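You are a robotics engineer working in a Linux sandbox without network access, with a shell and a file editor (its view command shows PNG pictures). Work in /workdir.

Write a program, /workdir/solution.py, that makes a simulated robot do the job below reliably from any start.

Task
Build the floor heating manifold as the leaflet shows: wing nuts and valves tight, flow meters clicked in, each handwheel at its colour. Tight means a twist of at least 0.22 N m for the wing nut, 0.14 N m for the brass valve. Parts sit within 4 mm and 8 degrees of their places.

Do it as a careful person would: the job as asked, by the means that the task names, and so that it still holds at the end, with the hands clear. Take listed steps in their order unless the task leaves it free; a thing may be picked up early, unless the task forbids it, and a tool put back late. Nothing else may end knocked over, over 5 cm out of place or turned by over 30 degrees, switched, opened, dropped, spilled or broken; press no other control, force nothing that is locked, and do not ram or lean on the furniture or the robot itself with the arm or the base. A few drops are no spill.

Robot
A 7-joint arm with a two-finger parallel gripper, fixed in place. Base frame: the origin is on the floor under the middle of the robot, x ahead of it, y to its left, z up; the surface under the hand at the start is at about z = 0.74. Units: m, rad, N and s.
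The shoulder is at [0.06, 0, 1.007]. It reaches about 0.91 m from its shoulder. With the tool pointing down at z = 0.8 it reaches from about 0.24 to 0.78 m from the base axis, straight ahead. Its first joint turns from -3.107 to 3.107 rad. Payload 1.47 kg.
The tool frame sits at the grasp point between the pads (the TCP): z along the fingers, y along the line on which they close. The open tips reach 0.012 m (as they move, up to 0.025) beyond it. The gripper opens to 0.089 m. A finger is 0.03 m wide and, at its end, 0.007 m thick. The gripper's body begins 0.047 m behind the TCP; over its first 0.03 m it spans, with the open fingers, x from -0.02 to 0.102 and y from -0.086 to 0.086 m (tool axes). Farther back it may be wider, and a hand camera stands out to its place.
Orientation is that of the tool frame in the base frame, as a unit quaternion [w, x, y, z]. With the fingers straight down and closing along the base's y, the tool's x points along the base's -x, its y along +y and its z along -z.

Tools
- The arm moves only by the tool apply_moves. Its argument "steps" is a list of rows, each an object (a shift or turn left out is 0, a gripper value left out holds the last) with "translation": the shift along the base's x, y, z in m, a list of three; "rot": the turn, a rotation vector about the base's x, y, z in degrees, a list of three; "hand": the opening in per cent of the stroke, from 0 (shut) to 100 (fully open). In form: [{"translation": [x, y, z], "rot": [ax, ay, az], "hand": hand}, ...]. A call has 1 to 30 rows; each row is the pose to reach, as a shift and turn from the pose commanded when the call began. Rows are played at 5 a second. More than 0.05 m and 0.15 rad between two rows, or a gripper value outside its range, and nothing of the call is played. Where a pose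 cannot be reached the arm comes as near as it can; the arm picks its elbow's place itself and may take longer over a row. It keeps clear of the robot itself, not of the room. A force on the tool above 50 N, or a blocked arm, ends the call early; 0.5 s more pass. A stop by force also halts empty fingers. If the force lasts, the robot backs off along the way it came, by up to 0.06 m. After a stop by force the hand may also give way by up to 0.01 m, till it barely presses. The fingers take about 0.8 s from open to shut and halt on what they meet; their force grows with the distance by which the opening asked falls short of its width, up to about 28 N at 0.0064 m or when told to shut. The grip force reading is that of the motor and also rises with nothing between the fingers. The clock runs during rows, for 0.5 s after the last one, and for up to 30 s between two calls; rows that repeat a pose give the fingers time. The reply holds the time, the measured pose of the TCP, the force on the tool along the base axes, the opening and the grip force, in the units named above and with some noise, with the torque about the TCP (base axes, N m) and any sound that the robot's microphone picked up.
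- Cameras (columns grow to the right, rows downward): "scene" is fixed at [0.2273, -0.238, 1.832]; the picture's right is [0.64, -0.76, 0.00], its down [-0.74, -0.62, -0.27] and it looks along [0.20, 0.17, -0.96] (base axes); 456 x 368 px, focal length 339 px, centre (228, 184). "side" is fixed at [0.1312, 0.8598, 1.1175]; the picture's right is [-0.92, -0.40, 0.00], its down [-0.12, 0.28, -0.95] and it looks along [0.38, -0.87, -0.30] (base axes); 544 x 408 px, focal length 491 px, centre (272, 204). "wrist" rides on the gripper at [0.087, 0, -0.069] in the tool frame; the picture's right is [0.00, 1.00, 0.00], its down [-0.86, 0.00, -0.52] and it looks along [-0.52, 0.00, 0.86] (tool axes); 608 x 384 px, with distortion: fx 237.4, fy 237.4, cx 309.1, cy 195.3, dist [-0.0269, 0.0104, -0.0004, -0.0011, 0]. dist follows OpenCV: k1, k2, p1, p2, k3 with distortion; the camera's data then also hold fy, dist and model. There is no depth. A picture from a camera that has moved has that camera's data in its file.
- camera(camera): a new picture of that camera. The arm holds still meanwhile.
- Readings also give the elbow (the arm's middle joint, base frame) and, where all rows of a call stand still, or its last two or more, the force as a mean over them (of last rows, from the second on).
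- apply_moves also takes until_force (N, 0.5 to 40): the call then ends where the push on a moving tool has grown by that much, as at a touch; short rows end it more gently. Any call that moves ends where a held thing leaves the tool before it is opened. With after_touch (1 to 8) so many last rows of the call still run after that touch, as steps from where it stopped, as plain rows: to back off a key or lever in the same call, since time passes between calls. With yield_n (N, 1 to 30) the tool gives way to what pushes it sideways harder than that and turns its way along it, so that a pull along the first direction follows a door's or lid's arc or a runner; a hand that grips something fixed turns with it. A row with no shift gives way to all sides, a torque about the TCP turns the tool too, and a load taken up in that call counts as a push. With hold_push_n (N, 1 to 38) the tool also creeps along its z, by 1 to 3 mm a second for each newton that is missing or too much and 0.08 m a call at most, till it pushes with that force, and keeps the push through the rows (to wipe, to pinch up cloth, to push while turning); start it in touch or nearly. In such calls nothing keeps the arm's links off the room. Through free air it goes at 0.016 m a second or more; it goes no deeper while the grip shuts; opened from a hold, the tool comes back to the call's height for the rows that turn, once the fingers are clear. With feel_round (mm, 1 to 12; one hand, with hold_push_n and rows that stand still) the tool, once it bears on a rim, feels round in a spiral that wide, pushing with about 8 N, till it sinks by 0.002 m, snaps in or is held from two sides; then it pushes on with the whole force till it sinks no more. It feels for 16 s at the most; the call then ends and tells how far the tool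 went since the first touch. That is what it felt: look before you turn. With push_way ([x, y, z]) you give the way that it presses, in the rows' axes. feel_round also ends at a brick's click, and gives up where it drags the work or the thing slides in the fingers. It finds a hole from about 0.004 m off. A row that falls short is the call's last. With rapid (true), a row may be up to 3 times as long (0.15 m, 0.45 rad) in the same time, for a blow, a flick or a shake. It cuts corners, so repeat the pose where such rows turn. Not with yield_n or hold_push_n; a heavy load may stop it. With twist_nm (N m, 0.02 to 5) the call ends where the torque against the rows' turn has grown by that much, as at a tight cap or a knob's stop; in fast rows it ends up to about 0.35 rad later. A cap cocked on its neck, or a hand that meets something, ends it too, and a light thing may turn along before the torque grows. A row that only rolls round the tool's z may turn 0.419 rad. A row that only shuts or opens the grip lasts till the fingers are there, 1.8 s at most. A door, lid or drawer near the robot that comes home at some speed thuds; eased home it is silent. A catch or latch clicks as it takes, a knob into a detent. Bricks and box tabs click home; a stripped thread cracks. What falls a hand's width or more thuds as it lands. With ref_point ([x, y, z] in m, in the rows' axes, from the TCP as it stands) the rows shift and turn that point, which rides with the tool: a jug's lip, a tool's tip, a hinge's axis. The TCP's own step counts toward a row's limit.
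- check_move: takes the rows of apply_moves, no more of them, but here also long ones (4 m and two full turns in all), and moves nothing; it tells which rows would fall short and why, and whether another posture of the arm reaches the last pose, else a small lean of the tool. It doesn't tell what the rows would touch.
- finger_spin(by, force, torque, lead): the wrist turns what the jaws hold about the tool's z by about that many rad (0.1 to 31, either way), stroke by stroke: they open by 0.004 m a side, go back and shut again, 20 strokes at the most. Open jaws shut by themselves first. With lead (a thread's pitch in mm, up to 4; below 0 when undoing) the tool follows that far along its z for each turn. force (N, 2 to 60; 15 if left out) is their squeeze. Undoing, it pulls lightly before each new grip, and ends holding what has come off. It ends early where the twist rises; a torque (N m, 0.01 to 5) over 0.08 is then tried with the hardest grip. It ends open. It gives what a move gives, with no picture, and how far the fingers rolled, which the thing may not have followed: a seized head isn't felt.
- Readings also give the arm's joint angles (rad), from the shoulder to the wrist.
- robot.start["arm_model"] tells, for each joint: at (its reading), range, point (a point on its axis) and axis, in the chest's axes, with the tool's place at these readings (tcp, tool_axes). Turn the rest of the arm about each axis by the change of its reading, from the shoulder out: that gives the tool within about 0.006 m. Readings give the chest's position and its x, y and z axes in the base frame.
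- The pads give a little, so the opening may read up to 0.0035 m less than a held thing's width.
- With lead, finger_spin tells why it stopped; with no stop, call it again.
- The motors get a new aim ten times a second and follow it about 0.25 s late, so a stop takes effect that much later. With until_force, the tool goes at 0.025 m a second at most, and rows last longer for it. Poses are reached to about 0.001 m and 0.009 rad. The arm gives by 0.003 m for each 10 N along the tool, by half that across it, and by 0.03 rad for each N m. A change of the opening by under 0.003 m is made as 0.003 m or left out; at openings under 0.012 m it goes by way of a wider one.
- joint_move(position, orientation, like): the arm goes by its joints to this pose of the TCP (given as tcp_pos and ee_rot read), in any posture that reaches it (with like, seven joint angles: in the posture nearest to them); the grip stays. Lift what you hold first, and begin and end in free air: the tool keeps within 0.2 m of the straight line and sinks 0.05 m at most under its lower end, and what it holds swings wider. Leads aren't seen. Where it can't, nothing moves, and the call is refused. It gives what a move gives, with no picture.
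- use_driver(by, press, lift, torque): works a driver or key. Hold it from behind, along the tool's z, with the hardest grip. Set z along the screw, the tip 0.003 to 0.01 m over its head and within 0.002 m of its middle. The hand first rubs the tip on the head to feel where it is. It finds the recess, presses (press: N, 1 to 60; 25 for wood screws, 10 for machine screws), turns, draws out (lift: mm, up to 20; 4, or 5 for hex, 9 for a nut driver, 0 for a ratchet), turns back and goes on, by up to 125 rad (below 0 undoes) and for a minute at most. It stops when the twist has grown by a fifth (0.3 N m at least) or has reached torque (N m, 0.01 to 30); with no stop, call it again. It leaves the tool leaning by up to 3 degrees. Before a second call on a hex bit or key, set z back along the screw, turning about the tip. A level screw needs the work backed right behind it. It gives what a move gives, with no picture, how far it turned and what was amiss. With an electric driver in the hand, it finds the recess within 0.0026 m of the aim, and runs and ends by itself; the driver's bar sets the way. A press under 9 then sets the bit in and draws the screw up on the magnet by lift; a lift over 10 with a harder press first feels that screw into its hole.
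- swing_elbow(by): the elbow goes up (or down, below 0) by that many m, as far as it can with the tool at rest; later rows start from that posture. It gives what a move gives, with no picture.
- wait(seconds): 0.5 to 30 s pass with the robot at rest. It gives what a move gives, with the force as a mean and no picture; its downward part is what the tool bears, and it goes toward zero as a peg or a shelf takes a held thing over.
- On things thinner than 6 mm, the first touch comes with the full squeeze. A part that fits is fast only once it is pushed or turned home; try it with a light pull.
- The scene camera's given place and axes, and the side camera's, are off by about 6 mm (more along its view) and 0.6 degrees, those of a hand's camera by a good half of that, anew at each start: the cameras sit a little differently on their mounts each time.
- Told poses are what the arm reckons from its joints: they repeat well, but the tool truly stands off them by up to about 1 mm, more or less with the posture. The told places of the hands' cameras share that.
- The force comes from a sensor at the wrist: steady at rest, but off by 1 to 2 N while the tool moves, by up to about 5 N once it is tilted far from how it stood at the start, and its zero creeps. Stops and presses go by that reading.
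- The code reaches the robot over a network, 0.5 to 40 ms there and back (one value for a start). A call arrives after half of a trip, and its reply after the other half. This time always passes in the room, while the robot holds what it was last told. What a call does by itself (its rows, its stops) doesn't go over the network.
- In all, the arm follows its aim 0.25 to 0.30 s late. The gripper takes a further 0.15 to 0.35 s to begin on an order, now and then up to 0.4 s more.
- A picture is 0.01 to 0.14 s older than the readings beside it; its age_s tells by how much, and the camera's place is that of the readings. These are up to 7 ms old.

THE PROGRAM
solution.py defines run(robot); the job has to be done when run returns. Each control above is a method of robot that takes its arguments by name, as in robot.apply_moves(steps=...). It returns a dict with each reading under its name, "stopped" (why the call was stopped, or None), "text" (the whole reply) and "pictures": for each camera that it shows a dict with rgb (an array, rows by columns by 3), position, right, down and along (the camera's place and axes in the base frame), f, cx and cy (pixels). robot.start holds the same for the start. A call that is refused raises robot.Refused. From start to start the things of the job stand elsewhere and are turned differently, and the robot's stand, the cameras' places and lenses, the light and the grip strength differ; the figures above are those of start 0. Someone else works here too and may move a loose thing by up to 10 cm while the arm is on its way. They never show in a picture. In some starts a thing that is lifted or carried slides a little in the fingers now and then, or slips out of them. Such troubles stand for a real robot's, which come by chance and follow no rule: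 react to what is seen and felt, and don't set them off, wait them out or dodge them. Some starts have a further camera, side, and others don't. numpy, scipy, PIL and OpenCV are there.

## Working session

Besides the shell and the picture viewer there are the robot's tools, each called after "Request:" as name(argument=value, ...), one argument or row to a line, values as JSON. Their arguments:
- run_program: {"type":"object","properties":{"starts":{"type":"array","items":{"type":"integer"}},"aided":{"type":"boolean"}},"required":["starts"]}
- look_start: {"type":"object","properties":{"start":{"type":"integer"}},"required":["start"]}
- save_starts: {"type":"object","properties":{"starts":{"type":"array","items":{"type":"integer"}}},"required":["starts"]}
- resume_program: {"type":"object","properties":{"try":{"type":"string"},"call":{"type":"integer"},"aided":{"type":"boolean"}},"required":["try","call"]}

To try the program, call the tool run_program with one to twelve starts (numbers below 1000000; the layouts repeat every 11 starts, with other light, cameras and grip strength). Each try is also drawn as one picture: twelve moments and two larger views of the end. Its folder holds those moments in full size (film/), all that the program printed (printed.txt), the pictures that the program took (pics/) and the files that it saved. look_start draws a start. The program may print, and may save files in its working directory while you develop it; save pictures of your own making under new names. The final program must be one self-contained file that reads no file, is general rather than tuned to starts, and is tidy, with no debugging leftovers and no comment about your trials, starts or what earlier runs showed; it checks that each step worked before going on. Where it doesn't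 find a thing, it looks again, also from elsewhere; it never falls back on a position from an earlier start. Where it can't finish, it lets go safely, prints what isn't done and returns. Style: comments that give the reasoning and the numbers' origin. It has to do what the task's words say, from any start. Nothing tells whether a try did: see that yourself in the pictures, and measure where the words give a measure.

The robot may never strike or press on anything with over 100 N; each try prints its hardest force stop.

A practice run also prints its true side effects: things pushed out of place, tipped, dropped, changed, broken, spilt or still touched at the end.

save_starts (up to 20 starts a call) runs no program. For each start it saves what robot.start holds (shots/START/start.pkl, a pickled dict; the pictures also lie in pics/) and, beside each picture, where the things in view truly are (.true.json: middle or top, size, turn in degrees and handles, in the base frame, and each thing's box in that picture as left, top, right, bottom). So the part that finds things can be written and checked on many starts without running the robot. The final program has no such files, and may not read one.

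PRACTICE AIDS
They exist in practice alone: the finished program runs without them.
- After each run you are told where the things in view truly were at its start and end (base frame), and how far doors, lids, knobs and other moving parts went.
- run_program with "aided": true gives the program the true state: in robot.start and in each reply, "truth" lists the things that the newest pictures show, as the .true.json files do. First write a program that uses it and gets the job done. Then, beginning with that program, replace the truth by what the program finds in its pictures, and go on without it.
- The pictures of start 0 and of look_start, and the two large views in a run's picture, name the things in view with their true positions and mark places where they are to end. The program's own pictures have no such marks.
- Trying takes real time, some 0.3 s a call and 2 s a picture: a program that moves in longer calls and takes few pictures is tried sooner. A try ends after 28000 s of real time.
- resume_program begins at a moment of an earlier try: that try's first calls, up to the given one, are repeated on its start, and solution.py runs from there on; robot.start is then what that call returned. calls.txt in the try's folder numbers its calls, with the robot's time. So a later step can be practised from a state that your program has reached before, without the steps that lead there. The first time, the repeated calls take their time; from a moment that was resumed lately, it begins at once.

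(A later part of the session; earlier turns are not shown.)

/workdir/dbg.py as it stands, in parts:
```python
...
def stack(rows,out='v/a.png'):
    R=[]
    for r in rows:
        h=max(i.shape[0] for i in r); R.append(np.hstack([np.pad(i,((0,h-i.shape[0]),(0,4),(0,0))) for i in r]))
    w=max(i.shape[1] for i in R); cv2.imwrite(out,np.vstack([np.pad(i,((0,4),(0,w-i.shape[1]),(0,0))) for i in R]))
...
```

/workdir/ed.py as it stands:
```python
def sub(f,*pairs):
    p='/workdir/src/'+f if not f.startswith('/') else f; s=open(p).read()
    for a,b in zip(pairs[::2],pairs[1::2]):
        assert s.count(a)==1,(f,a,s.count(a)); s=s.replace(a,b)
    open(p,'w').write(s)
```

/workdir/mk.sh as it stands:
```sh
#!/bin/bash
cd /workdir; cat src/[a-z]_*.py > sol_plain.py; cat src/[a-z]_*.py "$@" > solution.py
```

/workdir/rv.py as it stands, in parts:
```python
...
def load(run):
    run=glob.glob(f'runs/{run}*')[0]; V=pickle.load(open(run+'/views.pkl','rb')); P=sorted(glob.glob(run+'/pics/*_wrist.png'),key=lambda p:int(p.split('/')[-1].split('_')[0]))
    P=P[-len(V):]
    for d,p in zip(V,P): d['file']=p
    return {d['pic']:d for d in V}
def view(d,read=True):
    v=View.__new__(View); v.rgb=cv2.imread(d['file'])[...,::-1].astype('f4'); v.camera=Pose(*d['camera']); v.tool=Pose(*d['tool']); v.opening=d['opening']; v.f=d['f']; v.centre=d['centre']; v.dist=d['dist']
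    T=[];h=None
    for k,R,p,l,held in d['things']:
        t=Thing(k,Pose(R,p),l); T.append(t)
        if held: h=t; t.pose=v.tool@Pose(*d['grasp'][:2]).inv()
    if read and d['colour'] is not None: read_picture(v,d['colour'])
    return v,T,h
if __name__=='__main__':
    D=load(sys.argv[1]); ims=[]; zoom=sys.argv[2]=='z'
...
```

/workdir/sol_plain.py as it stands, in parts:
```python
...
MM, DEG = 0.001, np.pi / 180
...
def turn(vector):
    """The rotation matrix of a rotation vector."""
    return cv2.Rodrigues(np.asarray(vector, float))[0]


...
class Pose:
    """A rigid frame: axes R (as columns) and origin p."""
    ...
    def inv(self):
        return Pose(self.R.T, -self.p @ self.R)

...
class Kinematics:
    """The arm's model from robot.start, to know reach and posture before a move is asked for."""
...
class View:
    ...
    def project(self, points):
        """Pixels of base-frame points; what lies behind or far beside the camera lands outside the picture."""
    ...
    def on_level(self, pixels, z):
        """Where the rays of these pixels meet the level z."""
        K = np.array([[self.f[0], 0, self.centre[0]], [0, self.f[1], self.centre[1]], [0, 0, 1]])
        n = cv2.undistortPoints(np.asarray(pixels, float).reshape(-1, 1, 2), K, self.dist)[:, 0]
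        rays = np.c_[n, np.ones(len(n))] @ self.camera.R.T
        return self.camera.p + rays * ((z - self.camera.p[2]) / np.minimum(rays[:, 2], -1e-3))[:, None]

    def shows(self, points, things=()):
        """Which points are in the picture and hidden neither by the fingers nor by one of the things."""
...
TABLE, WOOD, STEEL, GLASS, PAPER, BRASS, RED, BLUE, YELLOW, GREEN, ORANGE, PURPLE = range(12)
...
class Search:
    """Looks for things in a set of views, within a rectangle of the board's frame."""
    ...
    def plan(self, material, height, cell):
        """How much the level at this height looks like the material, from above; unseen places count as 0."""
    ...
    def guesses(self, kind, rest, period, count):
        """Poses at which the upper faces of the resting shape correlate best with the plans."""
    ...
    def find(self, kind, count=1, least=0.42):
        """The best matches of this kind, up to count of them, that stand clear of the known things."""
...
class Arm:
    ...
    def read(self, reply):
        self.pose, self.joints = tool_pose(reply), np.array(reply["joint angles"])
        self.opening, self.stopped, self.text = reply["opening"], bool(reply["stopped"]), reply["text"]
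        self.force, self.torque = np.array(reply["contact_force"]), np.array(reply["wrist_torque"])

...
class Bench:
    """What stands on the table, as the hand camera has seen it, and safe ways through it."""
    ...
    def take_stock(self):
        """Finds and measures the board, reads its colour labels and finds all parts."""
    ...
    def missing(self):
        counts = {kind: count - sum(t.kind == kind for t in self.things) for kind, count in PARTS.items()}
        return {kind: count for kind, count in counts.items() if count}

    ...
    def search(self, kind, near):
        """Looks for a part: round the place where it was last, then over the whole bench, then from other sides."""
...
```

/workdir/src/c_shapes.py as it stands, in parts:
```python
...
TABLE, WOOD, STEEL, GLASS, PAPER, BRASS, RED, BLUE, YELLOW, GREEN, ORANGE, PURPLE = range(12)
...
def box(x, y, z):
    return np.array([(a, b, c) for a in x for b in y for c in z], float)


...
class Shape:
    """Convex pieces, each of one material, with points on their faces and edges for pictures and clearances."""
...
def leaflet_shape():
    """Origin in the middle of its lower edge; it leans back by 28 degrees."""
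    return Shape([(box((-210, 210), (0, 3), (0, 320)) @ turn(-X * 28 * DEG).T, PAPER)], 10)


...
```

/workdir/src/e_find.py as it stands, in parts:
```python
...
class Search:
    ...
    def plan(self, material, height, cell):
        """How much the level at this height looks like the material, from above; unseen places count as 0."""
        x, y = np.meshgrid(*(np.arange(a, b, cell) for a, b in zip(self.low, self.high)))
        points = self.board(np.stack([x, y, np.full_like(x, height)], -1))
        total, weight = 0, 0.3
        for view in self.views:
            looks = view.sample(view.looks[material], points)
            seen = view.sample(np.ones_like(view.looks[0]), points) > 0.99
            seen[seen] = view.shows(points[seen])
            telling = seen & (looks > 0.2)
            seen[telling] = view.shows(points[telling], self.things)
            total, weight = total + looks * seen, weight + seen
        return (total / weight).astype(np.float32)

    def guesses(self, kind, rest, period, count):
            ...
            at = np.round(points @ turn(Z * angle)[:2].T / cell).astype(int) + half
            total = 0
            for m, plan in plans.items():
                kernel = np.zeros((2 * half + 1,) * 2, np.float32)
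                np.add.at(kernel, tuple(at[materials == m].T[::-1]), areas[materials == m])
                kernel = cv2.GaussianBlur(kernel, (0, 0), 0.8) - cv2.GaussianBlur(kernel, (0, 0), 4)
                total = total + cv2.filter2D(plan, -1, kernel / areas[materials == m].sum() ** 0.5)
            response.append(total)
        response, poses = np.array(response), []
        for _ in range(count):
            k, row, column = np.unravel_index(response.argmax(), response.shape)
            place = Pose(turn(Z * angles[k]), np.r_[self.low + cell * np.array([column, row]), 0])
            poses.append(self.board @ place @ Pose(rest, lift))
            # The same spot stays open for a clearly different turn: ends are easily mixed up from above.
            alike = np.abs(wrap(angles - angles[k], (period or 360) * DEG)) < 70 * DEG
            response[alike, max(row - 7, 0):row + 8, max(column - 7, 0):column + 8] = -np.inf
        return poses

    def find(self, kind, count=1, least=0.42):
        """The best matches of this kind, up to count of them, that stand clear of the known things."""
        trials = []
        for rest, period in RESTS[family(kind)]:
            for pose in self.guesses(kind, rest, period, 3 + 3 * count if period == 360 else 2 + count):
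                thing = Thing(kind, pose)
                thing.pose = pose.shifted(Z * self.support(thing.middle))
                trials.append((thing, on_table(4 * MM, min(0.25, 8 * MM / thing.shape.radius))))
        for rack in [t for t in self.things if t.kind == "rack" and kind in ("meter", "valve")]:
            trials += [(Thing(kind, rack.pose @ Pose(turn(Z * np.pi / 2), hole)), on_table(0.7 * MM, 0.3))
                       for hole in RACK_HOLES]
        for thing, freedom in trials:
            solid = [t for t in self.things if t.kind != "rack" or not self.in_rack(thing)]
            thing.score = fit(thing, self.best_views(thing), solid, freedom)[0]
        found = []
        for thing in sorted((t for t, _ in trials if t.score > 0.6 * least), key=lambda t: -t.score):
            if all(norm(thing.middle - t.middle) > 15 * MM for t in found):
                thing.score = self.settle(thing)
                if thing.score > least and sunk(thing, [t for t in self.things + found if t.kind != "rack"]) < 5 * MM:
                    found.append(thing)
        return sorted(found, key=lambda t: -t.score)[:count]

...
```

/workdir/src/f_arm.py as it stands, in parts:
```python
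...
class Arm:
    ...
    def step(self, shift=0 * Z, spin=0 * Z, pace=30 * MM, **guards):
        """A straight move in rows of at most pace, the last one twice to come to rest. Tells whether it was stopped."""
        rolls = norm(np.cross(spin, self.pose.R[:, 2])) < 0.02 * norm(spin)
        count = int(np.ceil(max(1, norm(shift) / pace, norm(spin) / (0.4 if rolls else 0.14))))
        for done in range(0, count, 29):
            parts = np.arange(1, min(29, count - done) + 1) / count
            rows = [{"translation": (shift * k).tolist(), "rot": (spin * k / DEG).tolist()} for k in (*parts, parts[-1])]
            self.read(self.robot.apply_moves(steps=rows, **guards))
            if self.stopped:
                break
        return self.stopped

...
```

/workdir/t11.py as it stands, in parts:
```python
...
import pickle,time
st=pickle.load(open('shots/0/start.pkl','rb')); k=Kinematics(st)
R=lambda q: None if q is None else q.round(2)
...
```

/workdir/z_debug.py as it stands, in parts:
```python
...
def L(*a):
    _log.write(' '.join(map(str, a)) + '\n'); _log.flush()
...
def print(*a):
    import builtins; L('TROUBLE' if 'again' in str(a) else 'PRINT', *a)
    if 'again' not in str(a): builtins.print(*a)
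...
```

```bash
cd /workdir && cat dbg.py; grep -m3 '^update' runs/016_start1/log.txt; python3 rv.py 016_start1 w 26 27 28 29
```

```text
from sol_plain import *
import pickle, json
def rectv(v,F,xr,yr,z,sc=4,g=10):
    x=np.arange(xr[0]*sc,xr[1]*sc)/sc; y=np.arange(yr[1]*sc,yr[0]*sc,-1)/sc
    U,V=np.meshgrid(x,y); im=v.sample(v.rgb,F(np.stack([U,V,0*U+z],-1)*MM))[...,::-1]
    im=np.ascontiguousarray(255*(np.clip(im,0,255)/255.)**0.85).astype('u1')
    for a in range(int(np.ceil(xr[0]/g))*g,xr[1],g):
        for b in range(int(np.ceil(yr[0]/g))*g,yr[1],g):
            cv2.circle(im,(int((a-xr[0])*sc),int((yr[1]-b)*sc)),1,(255,255,0) if a and b else (255,0,255),-1)
        if a%(2*g)==0: cv2.putText(im,str(a),(int((a-xr[0])*sc)-8,12),0,0.4,(0,255,255),1)
    for b in range(int(np.ceil(yr[0]/g))*g,yr[1],g):
        if b%(2*g)==0: cv2.putText(im,str(b),(0,int((yr[1]-b)*sc)+4),0,0.4,(0,255,255),1)
    return im
def stack(rows,out='v/a.png'):
    R=[]
    for r in rows:
        h=max(i.shape[0] for i in r); R.append(np.hstack([np.pad(i,((0,h-i.shape[0]),(0,4),(0,0))) for i in r]))
    w=max(i.shape[1] for i in R); cv2.imwrite(out,np.vstack([np.pad(i,((0,4),(0,w-i.shape[1]),(0,0))) for i in R]))
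def loadpic(p):
    c=json.load(open(p+'.json')); c['rgb']=cv2.imread(p+'.png')[:,:,::-1].copy(); return c
import glob
RUNS=sorted(glob.glob('runs/012_start*'))+['runs/011_start13']
def loadrun(r):
    d=pickle.load(open(r+'/log.pkl','rb')); s=int(r.split('start')[1])%11
    log=[(x[0],x[1]['pictures']['wrist']) for x in d['log'] if x[0]!='find']
    return log,s
def truth(s):
    T=[]
    for f in glob.glob(f'shots/{s}/pics/*.true.json'):
        for t in json.load(open(f))['things']:
            if not any(np.allclose(t['centre'],u['centre']) for u in T): T.append(t)
    return T
CAL=pickle.load(open('cal.pkl','rb'))
def runviews(r):
    log,s=loadrun(r); c=CAL[r]; m=Pose(c[2],c[3]); b=Pose(c[0],c[1])
    vs=[View(p,m) for t,p in log]
    for v,(t,p) in zip(vs,log):
        v.tag=t; v.opening=0.089
        v.tool=v.told@Pose(np.array([[0, 1, 0], [-0.856, 0, -0.517], [-0.517, 0, 0.856]]).T, [0.087, 0, -0.069]).inv()
    return vs,b,s
def draw(v,things,sc=2,col=(0,255,0),im=None):
    if im is None: im=cv2.resize(v.rgb[...,::-1].astype('u1'),None,fx=sc,fy=sc,interpolation=cv2.INTER_CUBIC)
    for t in things:
        P,T,a,b,L,M=t.shape.edges; eye=t.pose.inv()(v.camera.p); r=eye-P; fa,fb=(a*r).sum(1)>0,(b*r).sum(1)>0
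        k=(fa!=fb)|(fa&fb&((a*b).sum(1)<.6)); P=P[k]; P=P[~t.shape.hides(eye,P)]
        for p in v.project(t.pose(P)):
            x,y=((p+.5)*sc).astype(int)
            if 0<=x<im.shape[1]-1 and 0<=y<im.shape[0]-1: im[y:y+1+(sc>4),x:x+1+(sc>4)]=col
    return im
def truething(t):
    n=t['name']; c=np.array(t['centre']); R=turn(Z*t['yaw']*DEG)
    kind={'flow meter':'meter','brass valve':'valve','wing nut':'nut','clamp strap':'strap','blue return bar':'blue bar','red supply bar':'red bar'}.get(n) or n.replace('hand','')
    if t['tilt']>3: return Thing(kind,Pose(R,c-R@SHAPES[kind].middle)),False
    return Thing(kind,Pose(R,c-R@SHAPES[kind].middle)),True
def prep(r):
    vs,b,s=runviews(r)
    g=np.stack(np.meshgrid(np.r_[-500:-190:10,190:500:10],np.r_[-150:150:10],[0]),-1).reshape(-1,3)*MM
    cs=[v.sample(log_colour(v.rgb),b(g)[None])[0][v.shows(b(g))] for v in vs]
    tc=np.median(np.vstack([c for c,v in zip(cs,vs) if v.tag=='survey']),0)[:2]
    for v in vs: read_picture(v,tc)
    return vs,b,s,tc,cs
def crop(v,t,things=None,size=300,margin=1.25):
    px=v.project(t.pose(t.shape.corners)); c=(px.min(0)+px.max(0))/2; h=(px.max(0)-px.min(0)).max()/2*margin; sc=size/(2*h)
    A=np.array([[sc,0,size/2-sc*c[0]],[0,sc,size/2-sc*c[1]]]); im=cv2.warpAffine(v.rgb[...,::-1].astype('u1'),A,(size,size),flags=cv2.INTER_CUBIC)
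    for t in things or [t]:
        s=Sighting(v,t,most=2000)
        for p in v.project(s.points[s.role==1])@A[:,:2].T+A[:,2]: cv2.circle(im,tuple(p.round().astype(int)),1,(255,255,0),-1)
    return im
update missing {}; rack [320.6 55.4 8.0] tilt 0 1.07; red bar [-429.6 38.9 22.5] tilt 0 0.68; blue bar [-208.7 14.3 22.5] tilt 0 0.82; strap [135.5 -163.8 7.0] tilt 0 1.17; strap [-3.9 223.7 7.0] tilt 0 0.85; yellow wheel [342.8 -145.1 11.0] tilt 0 1.02; green wheel [188.8 -95.1 11.0] tilt 0 0.99; orange wheel [400.9 -50.3 11.0] tilt 0 1.07; purple wheel [274.9 -131.9 11.0] tilt 0 1.07; meter [347.4 85.2 37.5] tilt 0 0.82; meter [334.6 166.9 12.1] tilt 99 0.78; meter [322.9 239.1 12.1] tilt 99 0.76; meter [108.1 161.7 12.1] tilt 99 0.75; valve [441.2 -7.1 11.7] tilt 90 0.68; valve [192.5 -33.6 11.7] tilt 90 0.62; valve [293.5 25.1 28.0] tilt 0 0.61; valve [346.9 25.3 28.0] tilt 0 0.60; nut [331.6 -204.1 8.0] tilt 90 0.90; nut [273.0 -203.0 8.0] tilt 90 0.82 (21.6s)
update missing {}; rack [319.5 54.9 8.0] tilt 0 1.07; yellow wheel [342.8 -145.1 11.0] tilt 0 1.02; green wheel [187.6 -94.6 11.0] tilt 0 0.99; orange wheel [400.9 -50.3 11.0] tilt 0 1.07; purple wheel [275.4 -132.5 11.0] tilt 0 1.07; meter [347.4 85.2 37.5] tilt 0 0.82; meter [335.4 167.4 12.1] tilt 99 0.78; meter [322.9 239.1 12.1] tilt 99 0.76; meter [107.5 161.7 12.1] tilt 99 0.75; valve [441.2 -7.1 11.7] tilt 90 0.68; valve [192.1 -33.6 11.7] tilt 90 0.62; valve [294.0 25.7 28.0] tilt 0 0.61; valve [346.9 25.3 28.0] tilt 0 0.60; nut [331.6 -204.1 8.0] tilt 90 0.90; nut [273.0 -203.0 8.0] tilt 90 0.82; strap [-7.0 217.8 7.0] tilt 0 0.92 (1.3s)
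update missing {}; rack [319.7 55.0 8.0] tilt 0 1.07; yellow wheel [342.8 -145.1 11.0] tilt 0 1.02; green wheel [187.4 -94.4 11.0] tilt 0 0.99; orange wheel [400.9 -50.3 11.0] tilt 0 1.07; purple wheel [275.3 -132.4 11.0] tilt 0 1.07; meter [347.4 85.2 37.5] tilt 0 0.82; meter [335.6 167.6 12.1] tilt 99 0.78; meter [322.9 239.1 12.1] tilt 99 0.76; meter [108.0 161.9 12.1] tilt 99 0.75; valve [441.2 -7.1 11.7] tilt 90 0.68; valve [192.0 -33.4 11.7] tilt 90 0.62; valve [294.2 25.9 28.0] tilt 0 0.61; valve [346.9 25.3 28.0] tilt 0 0.60; nut [331.6 -204.1 8.0] tilt 90 0.90; nut [273.0 -203.0 8.0] tilt 90 0.82; strap [-6.5 218.1 7.0] tilt 0 0.92 (0.2s)
```

```bash
cd /workdir && grep -n 'pic' runs/016_start1/log.txt | head -14; python3 rv.py 016_start1 w 7 8 9 10 11 12
```

```text
2:  #2 pic 1 look<_look<gaze
4:  #4 pic 2 look<_look<gaze
6:  #6 pic 3 look<_look<gaze
8:  #8 pic 4 look<_look<gaze
10:  #10 pic 5 look<_look<gaze
12:  #12 pic 6 look<_look<gaze
14:  #14 pic 7 look<_look<gaze
16:  #16 pic 8 look<_look<gaze
18:  #18 pic 9 look<_look<gaze
20:  #20 pic 10 look<_look<gaze
22:  #22 pic 11 look<_look<gaze
24:  #24 pic 12 look<_look<gaze
28:  #25 t54 fingers<pick<install  [152.1 82.8 255.1] q7 -0.01 F [0.4 -0.3 0.2] Tz 0.05 o 47.5  
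29:  #26 t56 swing<travel<pick  [-429.4 6.5 109.7] q7 1.21 F [0.7 -0.2 -0.1] Tz 0.03 o 47.5  
```

View /workdir/v/a.png

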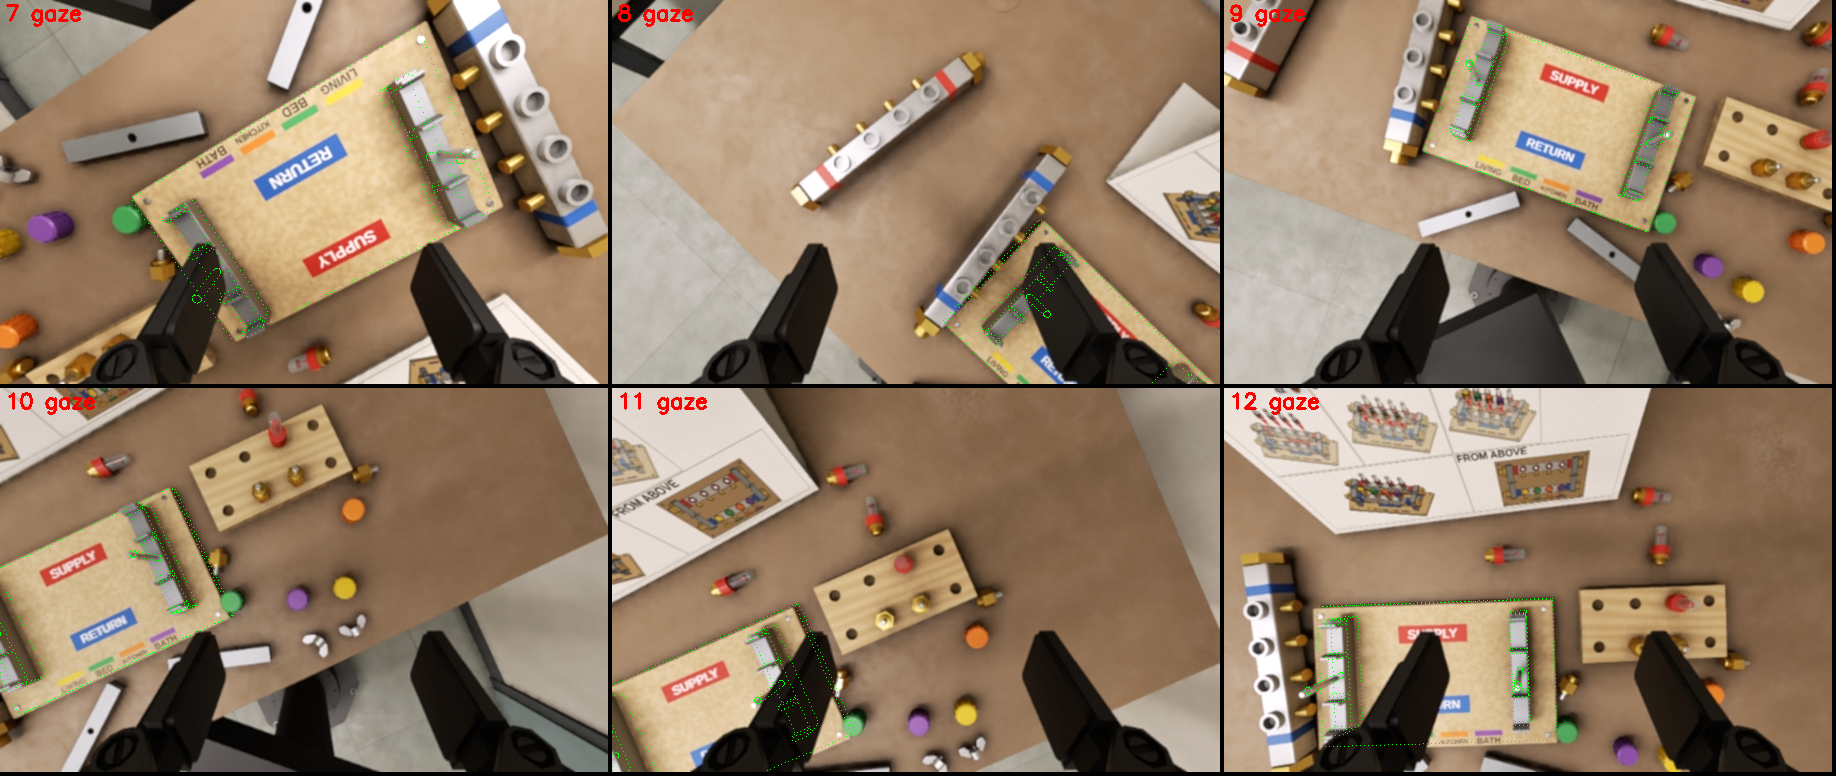

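```bash
cd /workdir && cat > rs.py <<'E'
# replay of take_stock from a run's pictures
from rv import *
import time
class FA: pass
def stock(run,update=True):
    D=load(run); L=open(glob.glob(f'runs/{run}*')[0]+'/log.txt').read()
    import re
    m=re.search(r'take_stock board \[(.*?)\] (\S+)',L); p=np.array(m.group(1).split(),float)*MM
    n=int(re.findall(r'pic (\d+)',L[:L.index('\nupdate')])[-1])
    vs=[]
    for k in range(2,n+1):
        v=view(D[k],False)[0]; v.told=v.camera; vs.append(v)
    a=FA(); a.kinematics=Kinematics(pickle.load(open('shots/0/start.pkl','rb'))); b=Bench(a)
    close,wide=vs[:-5],vs[-5:]
    b.find_board=lambda: Pose(turn(Z*float(m.group(2))*DEG),p)
    q=[[],close]; b.gaze=lambda *a: q.pop(0); w=[wide]; b.survey=lambda *a: w.pop(0) if w else []
    if not update: b.update=lambda v:None
    b.take_stock(); return b,close,wide
def show(b):
    return '; '.join('%s %d,%d %.2f'%(t.kind,*(b.board.inv()(t.middle)[:2]*1000),getattr(t,'score',0)) for t in b.things[1:])
if __name__=='__main__':
    for r in sys.argv[1:]:
        b,close,wide=stock(r); print(r,b.missing(),show(b))
E
cat > x2.py <<'E'
from rs import *
rows=[]
for r in '016_start1','016_start7':
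    b,close,wide=stock(r,False); print(show(b), b.board.inv()(b.things[1].pose.p))
    s=Search(wide,b.board,b.things)
    for k in 'rack','red bar','blue bar': b.things+=s.find(k,1,0.5)
    P=s.plan(STEEL,0.014,0.003); im=cv2.cvtColor((P*255).astype('u1'),cv2.COLOR_GRAY2BGR)
    for i,p in enumerate(s.guesses('strap',np.eye(3),180,8)):
        c=((b.board.inv()(p.p)[:2]-s.low)/0.003).astype(int); cv2.circle(im,tuple(c),2,(0,0,255) if i<4 else (0,255,0),-1)
    rows.append(cv2.resize(im[::-1],None,fx=2,fy=2))
stack([rows])
E
export OMP_NUM_THREADS=1 OPENBLAS_NUM_THREADS=1; python3 x2.py
```

```text
Traceback (most recent call last):
  File "/workdir/x2.py", line 4, in <module>
    b,close,wide=stock(r,False); print(show(b), b.board.inv()(b.things[1].pose.p))
                 ~~~~~^^^^^^^^^
  File "/workdir/rs.py", line 18, in stock
    b.take_stock(); return b,close,wide
    ~~~~~~~~~~~~^^
  File "/workdir/sol_plain.py", line 943, in take_stock
    self.table_top = Delaunay([t.middle[:2] for t in self.things if t.kind != "leaflet"])
                     ~~~~~~~~^^^^^^^^^^^^^^^^^^^^^^^^^^^^^^^^^^^^^^^^^^^^^^^^^^^^^^^^^^^^
  File "scipy/spatial/_qhull.pyx", line 1889, in scipy.spatial._qhull.Delaunay.__init__
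  File "scipy/spatial/_qhull.pyx", line 356, in scipy.spatial._qhull._Qhull.__init__
scipy.spatial._qhull.QhullError: QH6214 qhull input error: not enough points(1) to construct initial simplex (need 4)

While executing:  | qhull d Q12 Qz Qt Qbb Qc
Options selected for Qhull 2020.2.r 2020/08/31:
  run-id 456822484  delaunay  Q12-allow-wide  Qz-infinity-point  Qtriangulate
  Qbbound-last  Qcoplanar-keep  _pre-merge  _zero-centrum  Qinterior-keep
  _maxoutside  0
```

View /workdir/v/a.png

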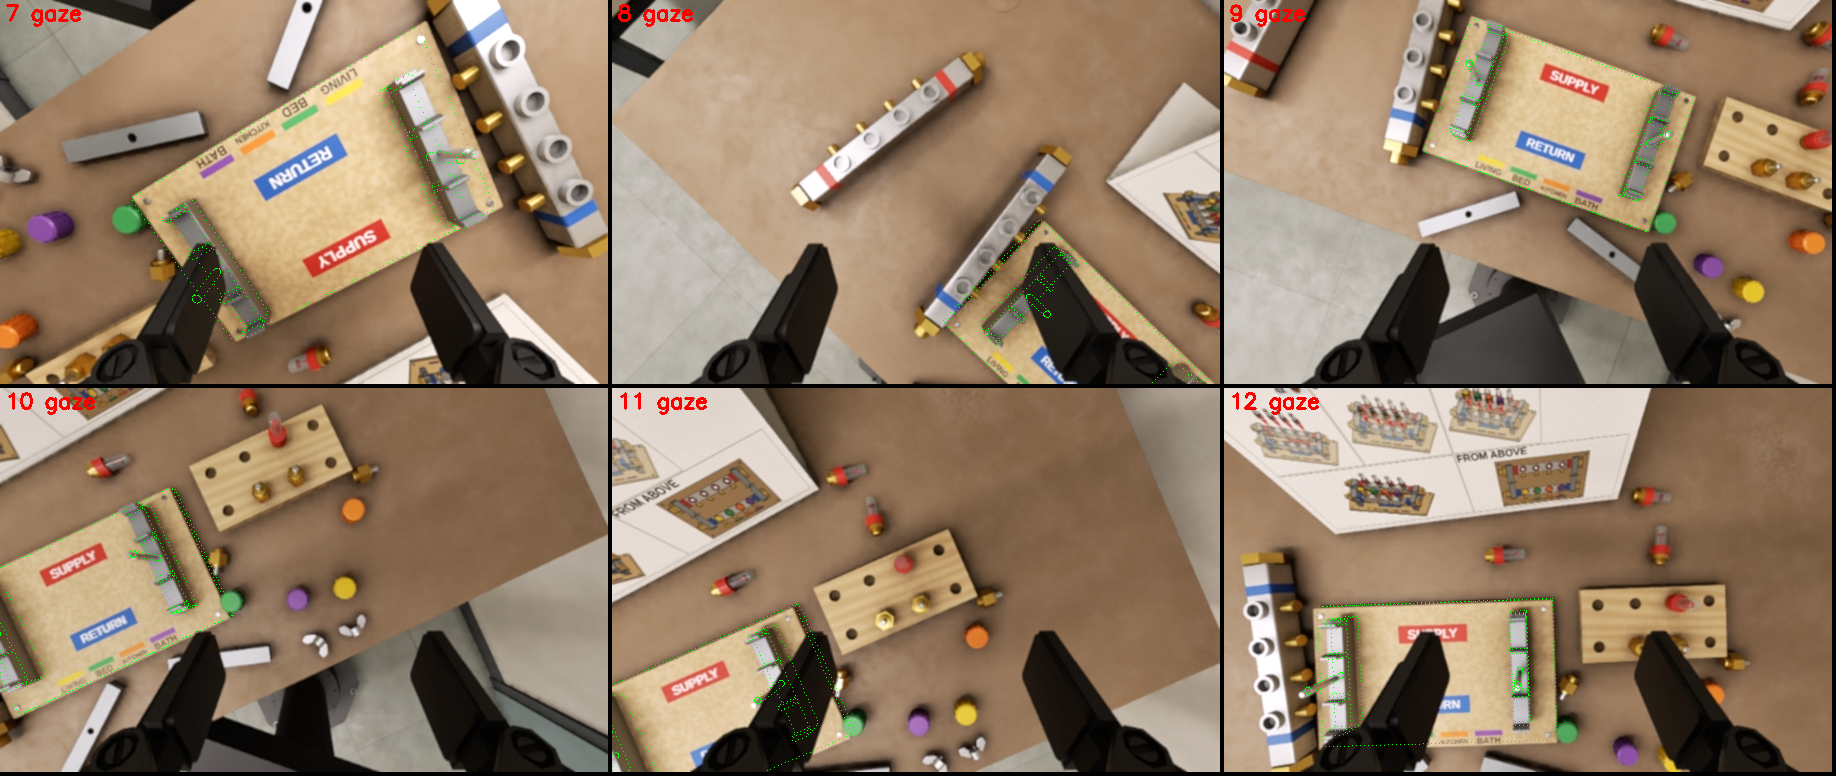

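```bash
cd /workdir && python3 - <<'E'
s=open('rs.py').read()
s=s.replace("    b.take_stock(); return b,close,wide","    try: b.take_stock()\n    except Exception as e:\n        if update: raise\n    return b,close,wide")
open('rs.py','w').write(s)
E
export OMP_NUM_THREADS=1 OPENBLAS_NUM_THREADS=1; python3 x2.py
```

```text
leaflet 62,301 0.65 [0.07  0.225 0.   ]
leaflet -68,315 0.62 [-0.055  0.24   0.   ]
```

View /workdir/v/a.png

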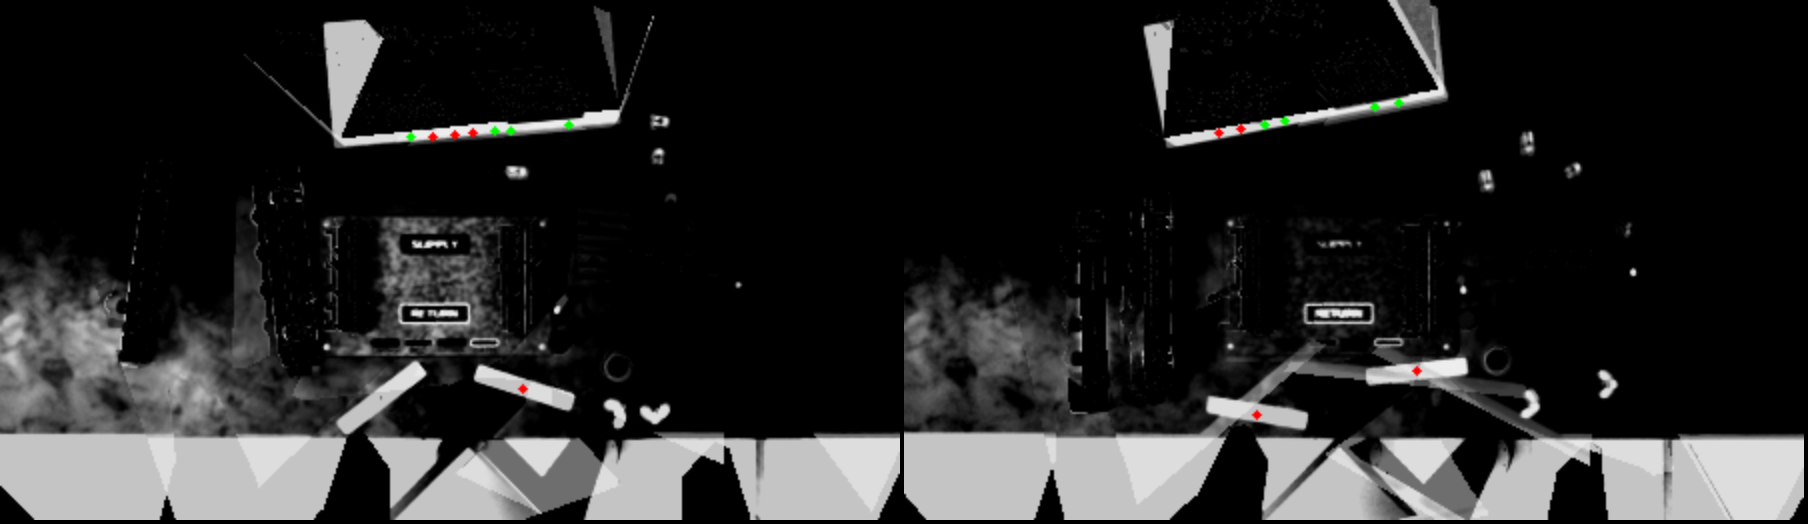

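```bash
cd /workdir && python3 - <<'E'
from ed import sub
sub('e_find.py','''            telling = seen & (looks > 0.2)
            seen[telling] = view.shows(points[telling], self.things)
''','''            # Nothing counts that a known thing hides, nor what has the leaflet right behind it.
            telling = seen & (looks > 0.2)
            beyond = view.on_level(view.project(points[telling]), self.board.p[2] - 10 * MM) if telling.any() else points[telling]
            seen[telling] = (view.shows(points[telling], self.things)
                             & view.shows(beyond, [t for t in self.things if t.kind == "leaflet"]))
''','3 + 3 * count if period == 360 else 2 + count','3 + 3 * count if period == 360 else 2 + 2 * count')
sub('f_arm.py','rolls = norm(np.cross(spin, self.pose.R[:, 2])) < 0.02 * norm(spin)','rolls = norm(shift) < MM and norm(np.cross(spin, self.pose.R[:, 2])) < 0.02 * norm(spin)')
E
./mk.sh z_debug.py; export OMP_NUM_THREADS=1 OPENBLAS_NUM_THREADS=1; python3 x2.py; python3 rs.py 016_start1 016_start7
```

```text
leaflet 62,301 0.65 [0.07  0.225 0.   ]
leaflet -68,315 0.62 [-0.055  0.24   0.   ]
016_start1 {} leaflet 62,301 0.65; rack 320,55 1.07; red bar -429,38 0.68; blue bar -208,14 0.82; strap 135,-163 1.17; strap -79,-178 1.03; yellow wheel 342,-145 1.02; green wheel 188,-95 0.99; orange wheel 400,-50 1.07; purple wheel 274,-131 1.07; meter 347,85 0.81; meter 334,166 0.77; meter 322,239 0.76; meter 108,161 0.75; valve 441,-7 0.68; valve 192,-33 0.62; valve 293,25 0.61; valve 346,25 0.60; nut 331,-204 0.90; nut 273,-203 0.82
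016_start7 {} leaflet -68,315 0.62; rack 320,55 1.08; red bar -371,-34 0.70; blue bar -268,-23 0.81; strap -121,-201 1.03; strap -266,308 0.97; yellow wheel 355,-117 1.06; green wheel 196,-57 0.98; orange wheel 465,-152 1.05; purple wheel 237,-122 1.01; meter 337,156 0.77; meter 443,73 0.75; meter 283,221 0.74; meter 219,164 0.68; valve 347,25 0.66; valve 443,23 0.65; valve 293,25 0.62; valve 188,-2 0.62; nut 405,-158 0.90; nut 289,-190 0.88
```

View /workdir/v/a.png

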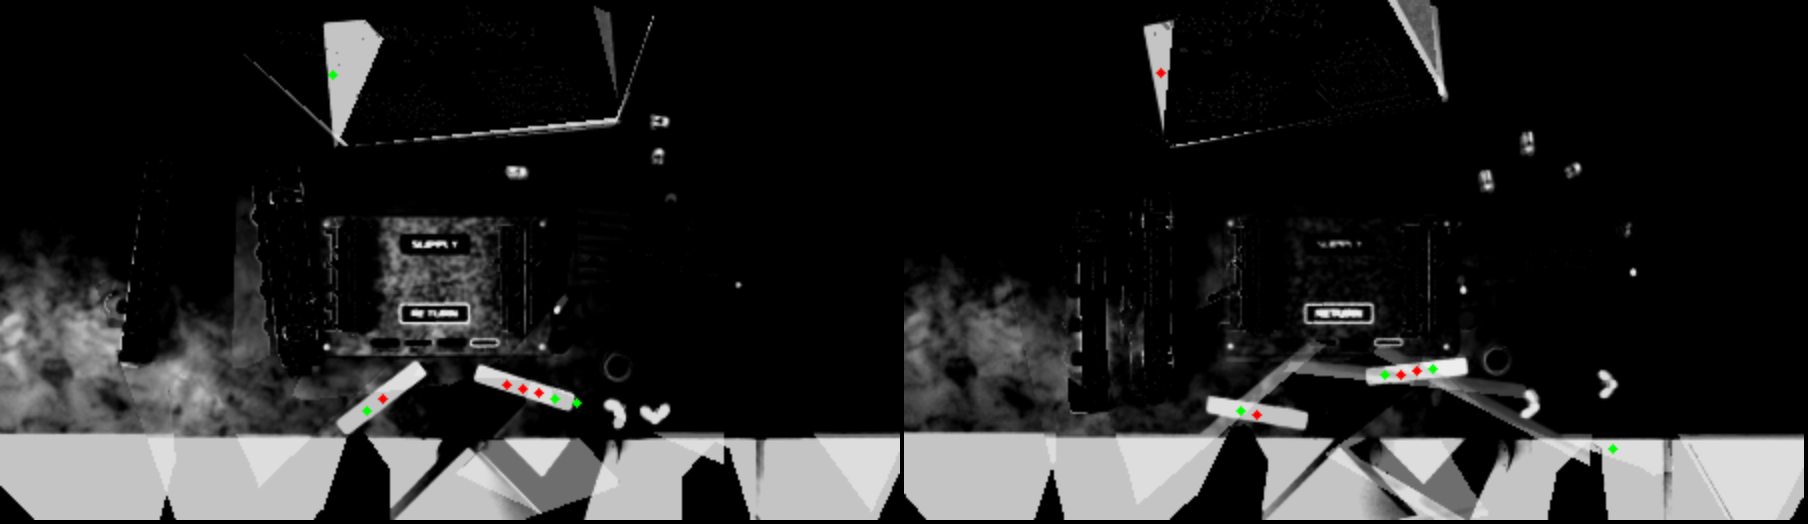

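```bash
cd /workdir && python3 - <<'E'
from ed import sub
sub('c_shapes.py','''    """Origin in the middle of its lower edge; it leans back by 28 degrees."""
    return Shape([(box((-210, 210), (0, 3), (0, 320)) @ turn(-X * 28 * DEG).T, PAPER)], 10)''','''    """A card that stands like a tent; origin in the middle of its front edge."""
    return Shape([(np.array([(x, y, z) for x in (-212, 212) for y, z in ((-3, 0), (150, 286), (303, 0))]), PAPER)], 12)''')
sub('e_find.py','''            response[alike, max(row - 7, 0):row + 8, max(column - 7, 0):column + 8] = -np.inf
''','''            offsets = (cells - (column, row)) @ turn(Z * angles[k])[:2, :2]
            response[alike[:, None, None] & (np.abs(offsets) < spot).all(2)] = -np.inf
''','''        response, poses = np.array(response), []
''','''        response, poses = np.array(response), []
        cells = np.dstack(np.meshgrid(*map(np.arange, response.shape[:0:-1])))
        spot = np.maximum(7.5, 0.8 * np.abs(points[:, :2]).max(0) / cell)
''')
E
./mk.sh z_debug.py; export OMP_NUM_THREADS=1 OPENBLAS_NUM_THREADS=1; python3 rs.py 016_start1 016_start7; cat t8.py
```

```text
016_start1 {} leaflet 54,374 0.65; rack 320,55 1.07; red bar -429,38 0.68; blue bar -208,14 0.82; strap 135,-163 1.17; strap -79,-178 1.03; yellow wheel 342,-145 1.02; green wheel 188,-95 0.99; orange wheel 400,-50 1.07; purple wheel 274,-131 1.07; meter 347,85 0.81; meter 334,166 0.77; meter 322,239 0.76; meter 108,161 0.75; valve 441,-7 0.68; valve 192,-33 0.62; valve 293,25 0.61; valve 346,25 0.60; nut 331,-204 0.90; nut 273,-203 0.82
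016_start7 {} leaflet -81,387 0.62; rack 320,55 1.08; red bar -371,-34 0.70; blue bar -268,-23 0.81; strap -121,-201 1.03; strap 118,-138 0.93; yellow wheel 355,-117 1.06; green wheel 196,-57 0.98; orange wheel 465,-152 1.05; purple wheel 237,-122 1.01; meter 337,156 0.77; meter 443,73 0.75; meter 283,221 0.74; meter 219,164 0.68; valve 347,25 0.66; valve 443,23 0.65; valve 293,25 0.62; valve 188,-2 0.62; nut 405,-158 0.90; nut 289,-190 0.88
from dbg import *
import time,sys
def one(r):
    vs,b,s,tc,cs=prep(r); sv=[v for v in vs if v.tag=='survey']; t0=time.time()
    things=[Thing('board',b,False)]; S=Search(sv,b,things); out=[]
    for kind,n in [('rack',1),('red bar',1),('blue bar',1),('strap',2)]+[(c+' wheel',1) for c in WHEEL_COLOURS]+[('meter',4),('valve',4),('nut',2)]:
        f=S.find(kind,n+1,0.3); things+=f[:n]; o=[]
        for t in f:
            T=[truething(x)[0] for x in truth(s)]; e=[np.linalg.norm(x.middle-t.middle) for x in T if x.kind==kind]
            e=min(e)*1000 if e else 99
            o.append('%.2f/%s/%d'%(t.score,'%.1f'%e if e<25 else '-',np.arccos(np.clip(t.pose.R[2,2],-1,1))/DEG))
        out.append(kind[:6]+' '+' '.join(o[:n])+(' ['+o[n]+']' if len(o)>n else ''))
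    print(s,'%.0fs'%(time.time()-t0),'; '.join(out),flush=True)
    pickle.dump([(t.kind,t.pose.R,t.pose.p) for t in things],open(f'v/things{s}.pkl','wb'))
from multiprocessing import Pool
cv2.setNumThreads(1)
with Pool(2) as p: p.map(one,[RUNS[int(i)] for i in sys.argv[1:]] or RUNS,1)
```

Request:
run_program(
  starts=[0,1],
  aided=true,
)

```text
start 0: the program ran to its end; ended at 1684 s after 1083 calls; force stops 0; side effects: none; picture: runs/017_start0/film.png
truly, at the start (base frame, m): blue return bar middle [0.506, 0.29, 0.762], turned 3.0 degrees; red supply bar middle [0.475, 0.394, 0.762], turned -7.0 degrees; clamp strap middle [0.284, 0.1, 0.747], turned -15.0 degrees; clamp strap middle [0.265, -0.299, 0.747], turned -165.0 degrees; yellow handwheel middle [0.432, -0.374, 0.751], turned -159.0 degrees; green handwheel middle [0.344, -0.171, 0.751], turned -70.0 degrees; orange handwheel middle [0.364, -0.453, 0.751], turned -133.0 degrees; purple handwheel middle [0.418, -0.239, 0.751], turned 17.0 degrees; wing nut middle [0.331, -0.078, 0.748], turned -165.0 degrees; wing nut middle [0.347, -0.299, 0.748], turned -7.0 degrees; brass valve middle [0.462, -0.194, 0.751], turned 147.0 degrees; flow meter middle [0.641, -0.147, 0.752], turned -41.0 degrees; brass valve middle [0.5, -0.257, 0.768], turned -90.0 degrees; flow meter middle [0.56, -0.257, 0.777], turned -90.0 degrees; brass valve middle [0.5, -0.311, 0.768], turned -90.0 degrees; flow meter middle [0.74, -0.225, 0.752], turned -7.0 degrees
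truly, at the end (base frame, m): blue return bar middle [0.419, 0.048, 0.794], turned -90.0 degrees; red supply bar middle [0.522, 0.05, 0.794], turned -90.0 degrees; clamp strap middle [0.476, -0.085, 0.807], turned -89.0 degrees; clamp strap middle [0.476, 0.166, 0.807], turned -90.0 degrees; yellow handwheel middle [0.424, 0.116, 0.847], turned -102.0 degrees; green handwheel middle [0.424, 0.065, 0.847], turned -38.0 degrees; orange handwheel middle [0.364, -0.453, 0.751], turned -133.0 degrees; purple handwheel middle [0.418, -0.239, 0.751], turned 16.0 degrees; wing nut middle [0.475, -0.085, 0.825], turned 75.0 degrees; wing nut middle [0.475, 0.165, 0.825], turned 123.0 degrees; brass valve middle [0.424, -0.035, 0.829], turned 90.0 degrees; flow meter middle [0.527, 0.017, 0.839], turned 100.0 degrees; brass valve middle [0.423, 0.115, 0.829], turned 48.0 degrees; flow meter middle [0.527, 0.117, 0.839], turned -36.0 degrees; brass valve middle [0.424, 0.065, 0.829], turned 43.0 degrees; flow meter middle [0.528, -0.033, 0.839], turned 54.0 degrees
a orange wheel could not be built in
end t=1684 calls 1077 cpu 71

start 1: the program ran to its end; ended at 1699 s after 1032 calls; force stops 2, the hardest at 50 N; side effects: none; picture: runs/017_start1/film.png
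truly, at the start (base frame, m): blue return bar middle [0.17, 0.593, 0.762], turned 51.0 degrees; red supply bar middle [0.031, 0.766, 0.762], turned -143.0 degrees; clamp strap middle [0.125, 0.365, 0.747], turned 82.0 degrees; clamp strap middle [0.287, 0.224, 0.747], turned 27.0 degrees; yellow handwheel middle [0.447, 0.09, 0.751], turned 125.0 degrees; green handwheel middle [0.374, 0.234, 0.751], turned -154.0 degrees; orange handwheel middle [0.556, 0.116, 0.751], turned 76.0 degrees; purple handwheel middle [0.409, 0.147, 0.751], turned -20.0 degrees; wing nut middle [0.357, 0.098, 0.748], turned -109.0 degrees; wing nut middle [0.398, 0.056, 0.748], turned 141.0 degrees; brass valve middle [0.42, 0.275, 0.751], turned 103.0 degrees; flow meter middle [0.499, 0.472, 0.752], turned 4.0 degrees; brass valve middle [0.532, 0.245, 0.768], turned -45.0 degrees; flow meter middle [0.663, 0.317, 0.752], turned -12.0 degrees; brass valve middle [0.571, 0.207, 0.768], turned -45.0 degrees; flow meter middle [0.613, 0.25, 0.777], turned -45.0 degrees
truly, at the end (base frame, m): blue return bar middle [0.261, 0.4, 0.794], turned -45.0 degrees; red supply bar middle [0.335, 0.474, 0.794], turned -45.0 degrees; clamp strap middle [0.396, 0.347, 0.807], turned 135.0 degrees; clamp strap middle [0.219, 0.524, 0.807], turned -45.0 degrees; yellow handwheel middle [0.447, 0.09, 0.751], turned 125.0 degrees; green handwheel middle [0.374, 0.234, 0.751], turned -154.0 degrees; orange handwheel middle [0.556, 0.116, 0.751], turned 76.0 degrees; purple handwheel middle [0.409, 0.147, 0.751], turned -20.0 degrees; wing nut middle [0.396, 0.346, 0.825], turned -17.0 degrees; wing nut middle [0.219, 0.523, 0.825], turned 157.0 degrees; brass valve middle [0.42, 0.275, 0.751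], turned 103.0 degrees; flow meter middle [0.327, 0.489, 0.839], turned 137.0 degrees; brass valve middle [0.253, 0.416, 0.829], turned 96.0 degrees; flow meter middle [0.362, 0.454, 0.839], turned 65.0 degrees; brass valve middle [0.217, 0.451, 0.829], turned 117.0 degrees; flow meter middle [0.291, 0.525, 0.839], turned -16.0 degrees
a valve could not be built in
end t=1699 calls 1023 cpu 139
```

```bash
cd /workdir; python3 ls.py 017 | cut -c1-1500; cat runs/017_start0/printed.txt | tail -3; ls runs/017_start0
```

```text
017_start0 b1/1 b1/1 s1/1 s1/1 <#130 TROUBLE nut: it is not where it was; looking again> n3/1 n3/1 m1/1 m2/1 m2/1 m3/1 v1/2 v1/3 v3/1 v3/1 w1/1 w1/1 <#913 TROUBLE orange wheel: it is not where it was; looking again> <#925 TROUBLE orange wheel: it is not where it was; looking again> <#937 TROUBLE orange wheel: it is not where it was; looking again> <#949 TROUBLE orange wheel: it is not where it was; looking again> <#961 TROUBLE orange wheel: it is not where it was; looking again> <#973 TROUBLE orange wheel: it is not where it was; looking again> <#985 TROUBLE orange wheel: it is not where it was; looking again> <#997 TROUBLE orange wheel: it is not where it was; looking again> <#1009 TROUBLE orange wheel: it is not where it was; looking again> <#1021 TROUBLE orange wheel: it is not where it was; looking again> <#1033 TROUBLE orange wheel: it is not where it was; looking again> <#1045 TROUBLE orange wheel: it is not where it was; looking again> <#1057 TROUBLE orange wheel: it is not where it was; looking again> <#1069 TROUBLE orange wheel: it is not where it was; looking again> <#1077 install TROUBLE a orange wheel could not be built in>
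017_start1 b1/1 b1/1 s1/1 s1/1 n2/1 <#256 TROUBLE nut: it is not where it was; looking again> n3/1 m1/1 m2/1 <#460 TROUBLE meter: the hand was stopped on its way; looking again> <#491 TROUBLE meter: the hand was stopped on its way; looking again> <#524 TROUBLE meter: the hand was stopped on its way; looking again> m6/1 m3/1 v1/1 v1/1 v2/1 <#845 TROUBLE valve: the hand was stopped on its way; looking again> <#858 TROUBLE valve: the hand was stopped on its way; looking again> <#871 TROUBLE valve: the hand was stopped on its way; looking again> <#884 TROUBLE valve: the hand was stopped on its way; looking again> <#897 TROUBLE valve: the hand was stopped on its way; looking again> <#910 TROUBLE valve: the hand was stopped on its way; looking again> <#923 TROUBLE valve: the hand was stopped on its way; looking again> <#936 TROUBLE valve: the hand was stopped on its way; looking again> <#949 TROUBLE valve: the hand was stopped on its way; looking again> <#962 TROUBLE valve: the hand was stopped on its way; looking again> <#975 TROUBLE valve: the hand was stopped on its way; looking again> <#988 TROUBLE valve: the hand was stopped on its way; looking again> <#1001 TROUBLE valve: the hand was stopped on its way; looking again> <#1014 TROUBLE valve: the hand was stopped on its way; looking again> <#1023 install TROUBLE a valve could not be built in>
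a orange wheel could not be built in
end t=1684 calls 1077 cpu 71
calls.txt
film
film.png
log.txt
pics
printed.txt
solution.py
views.pkl
```

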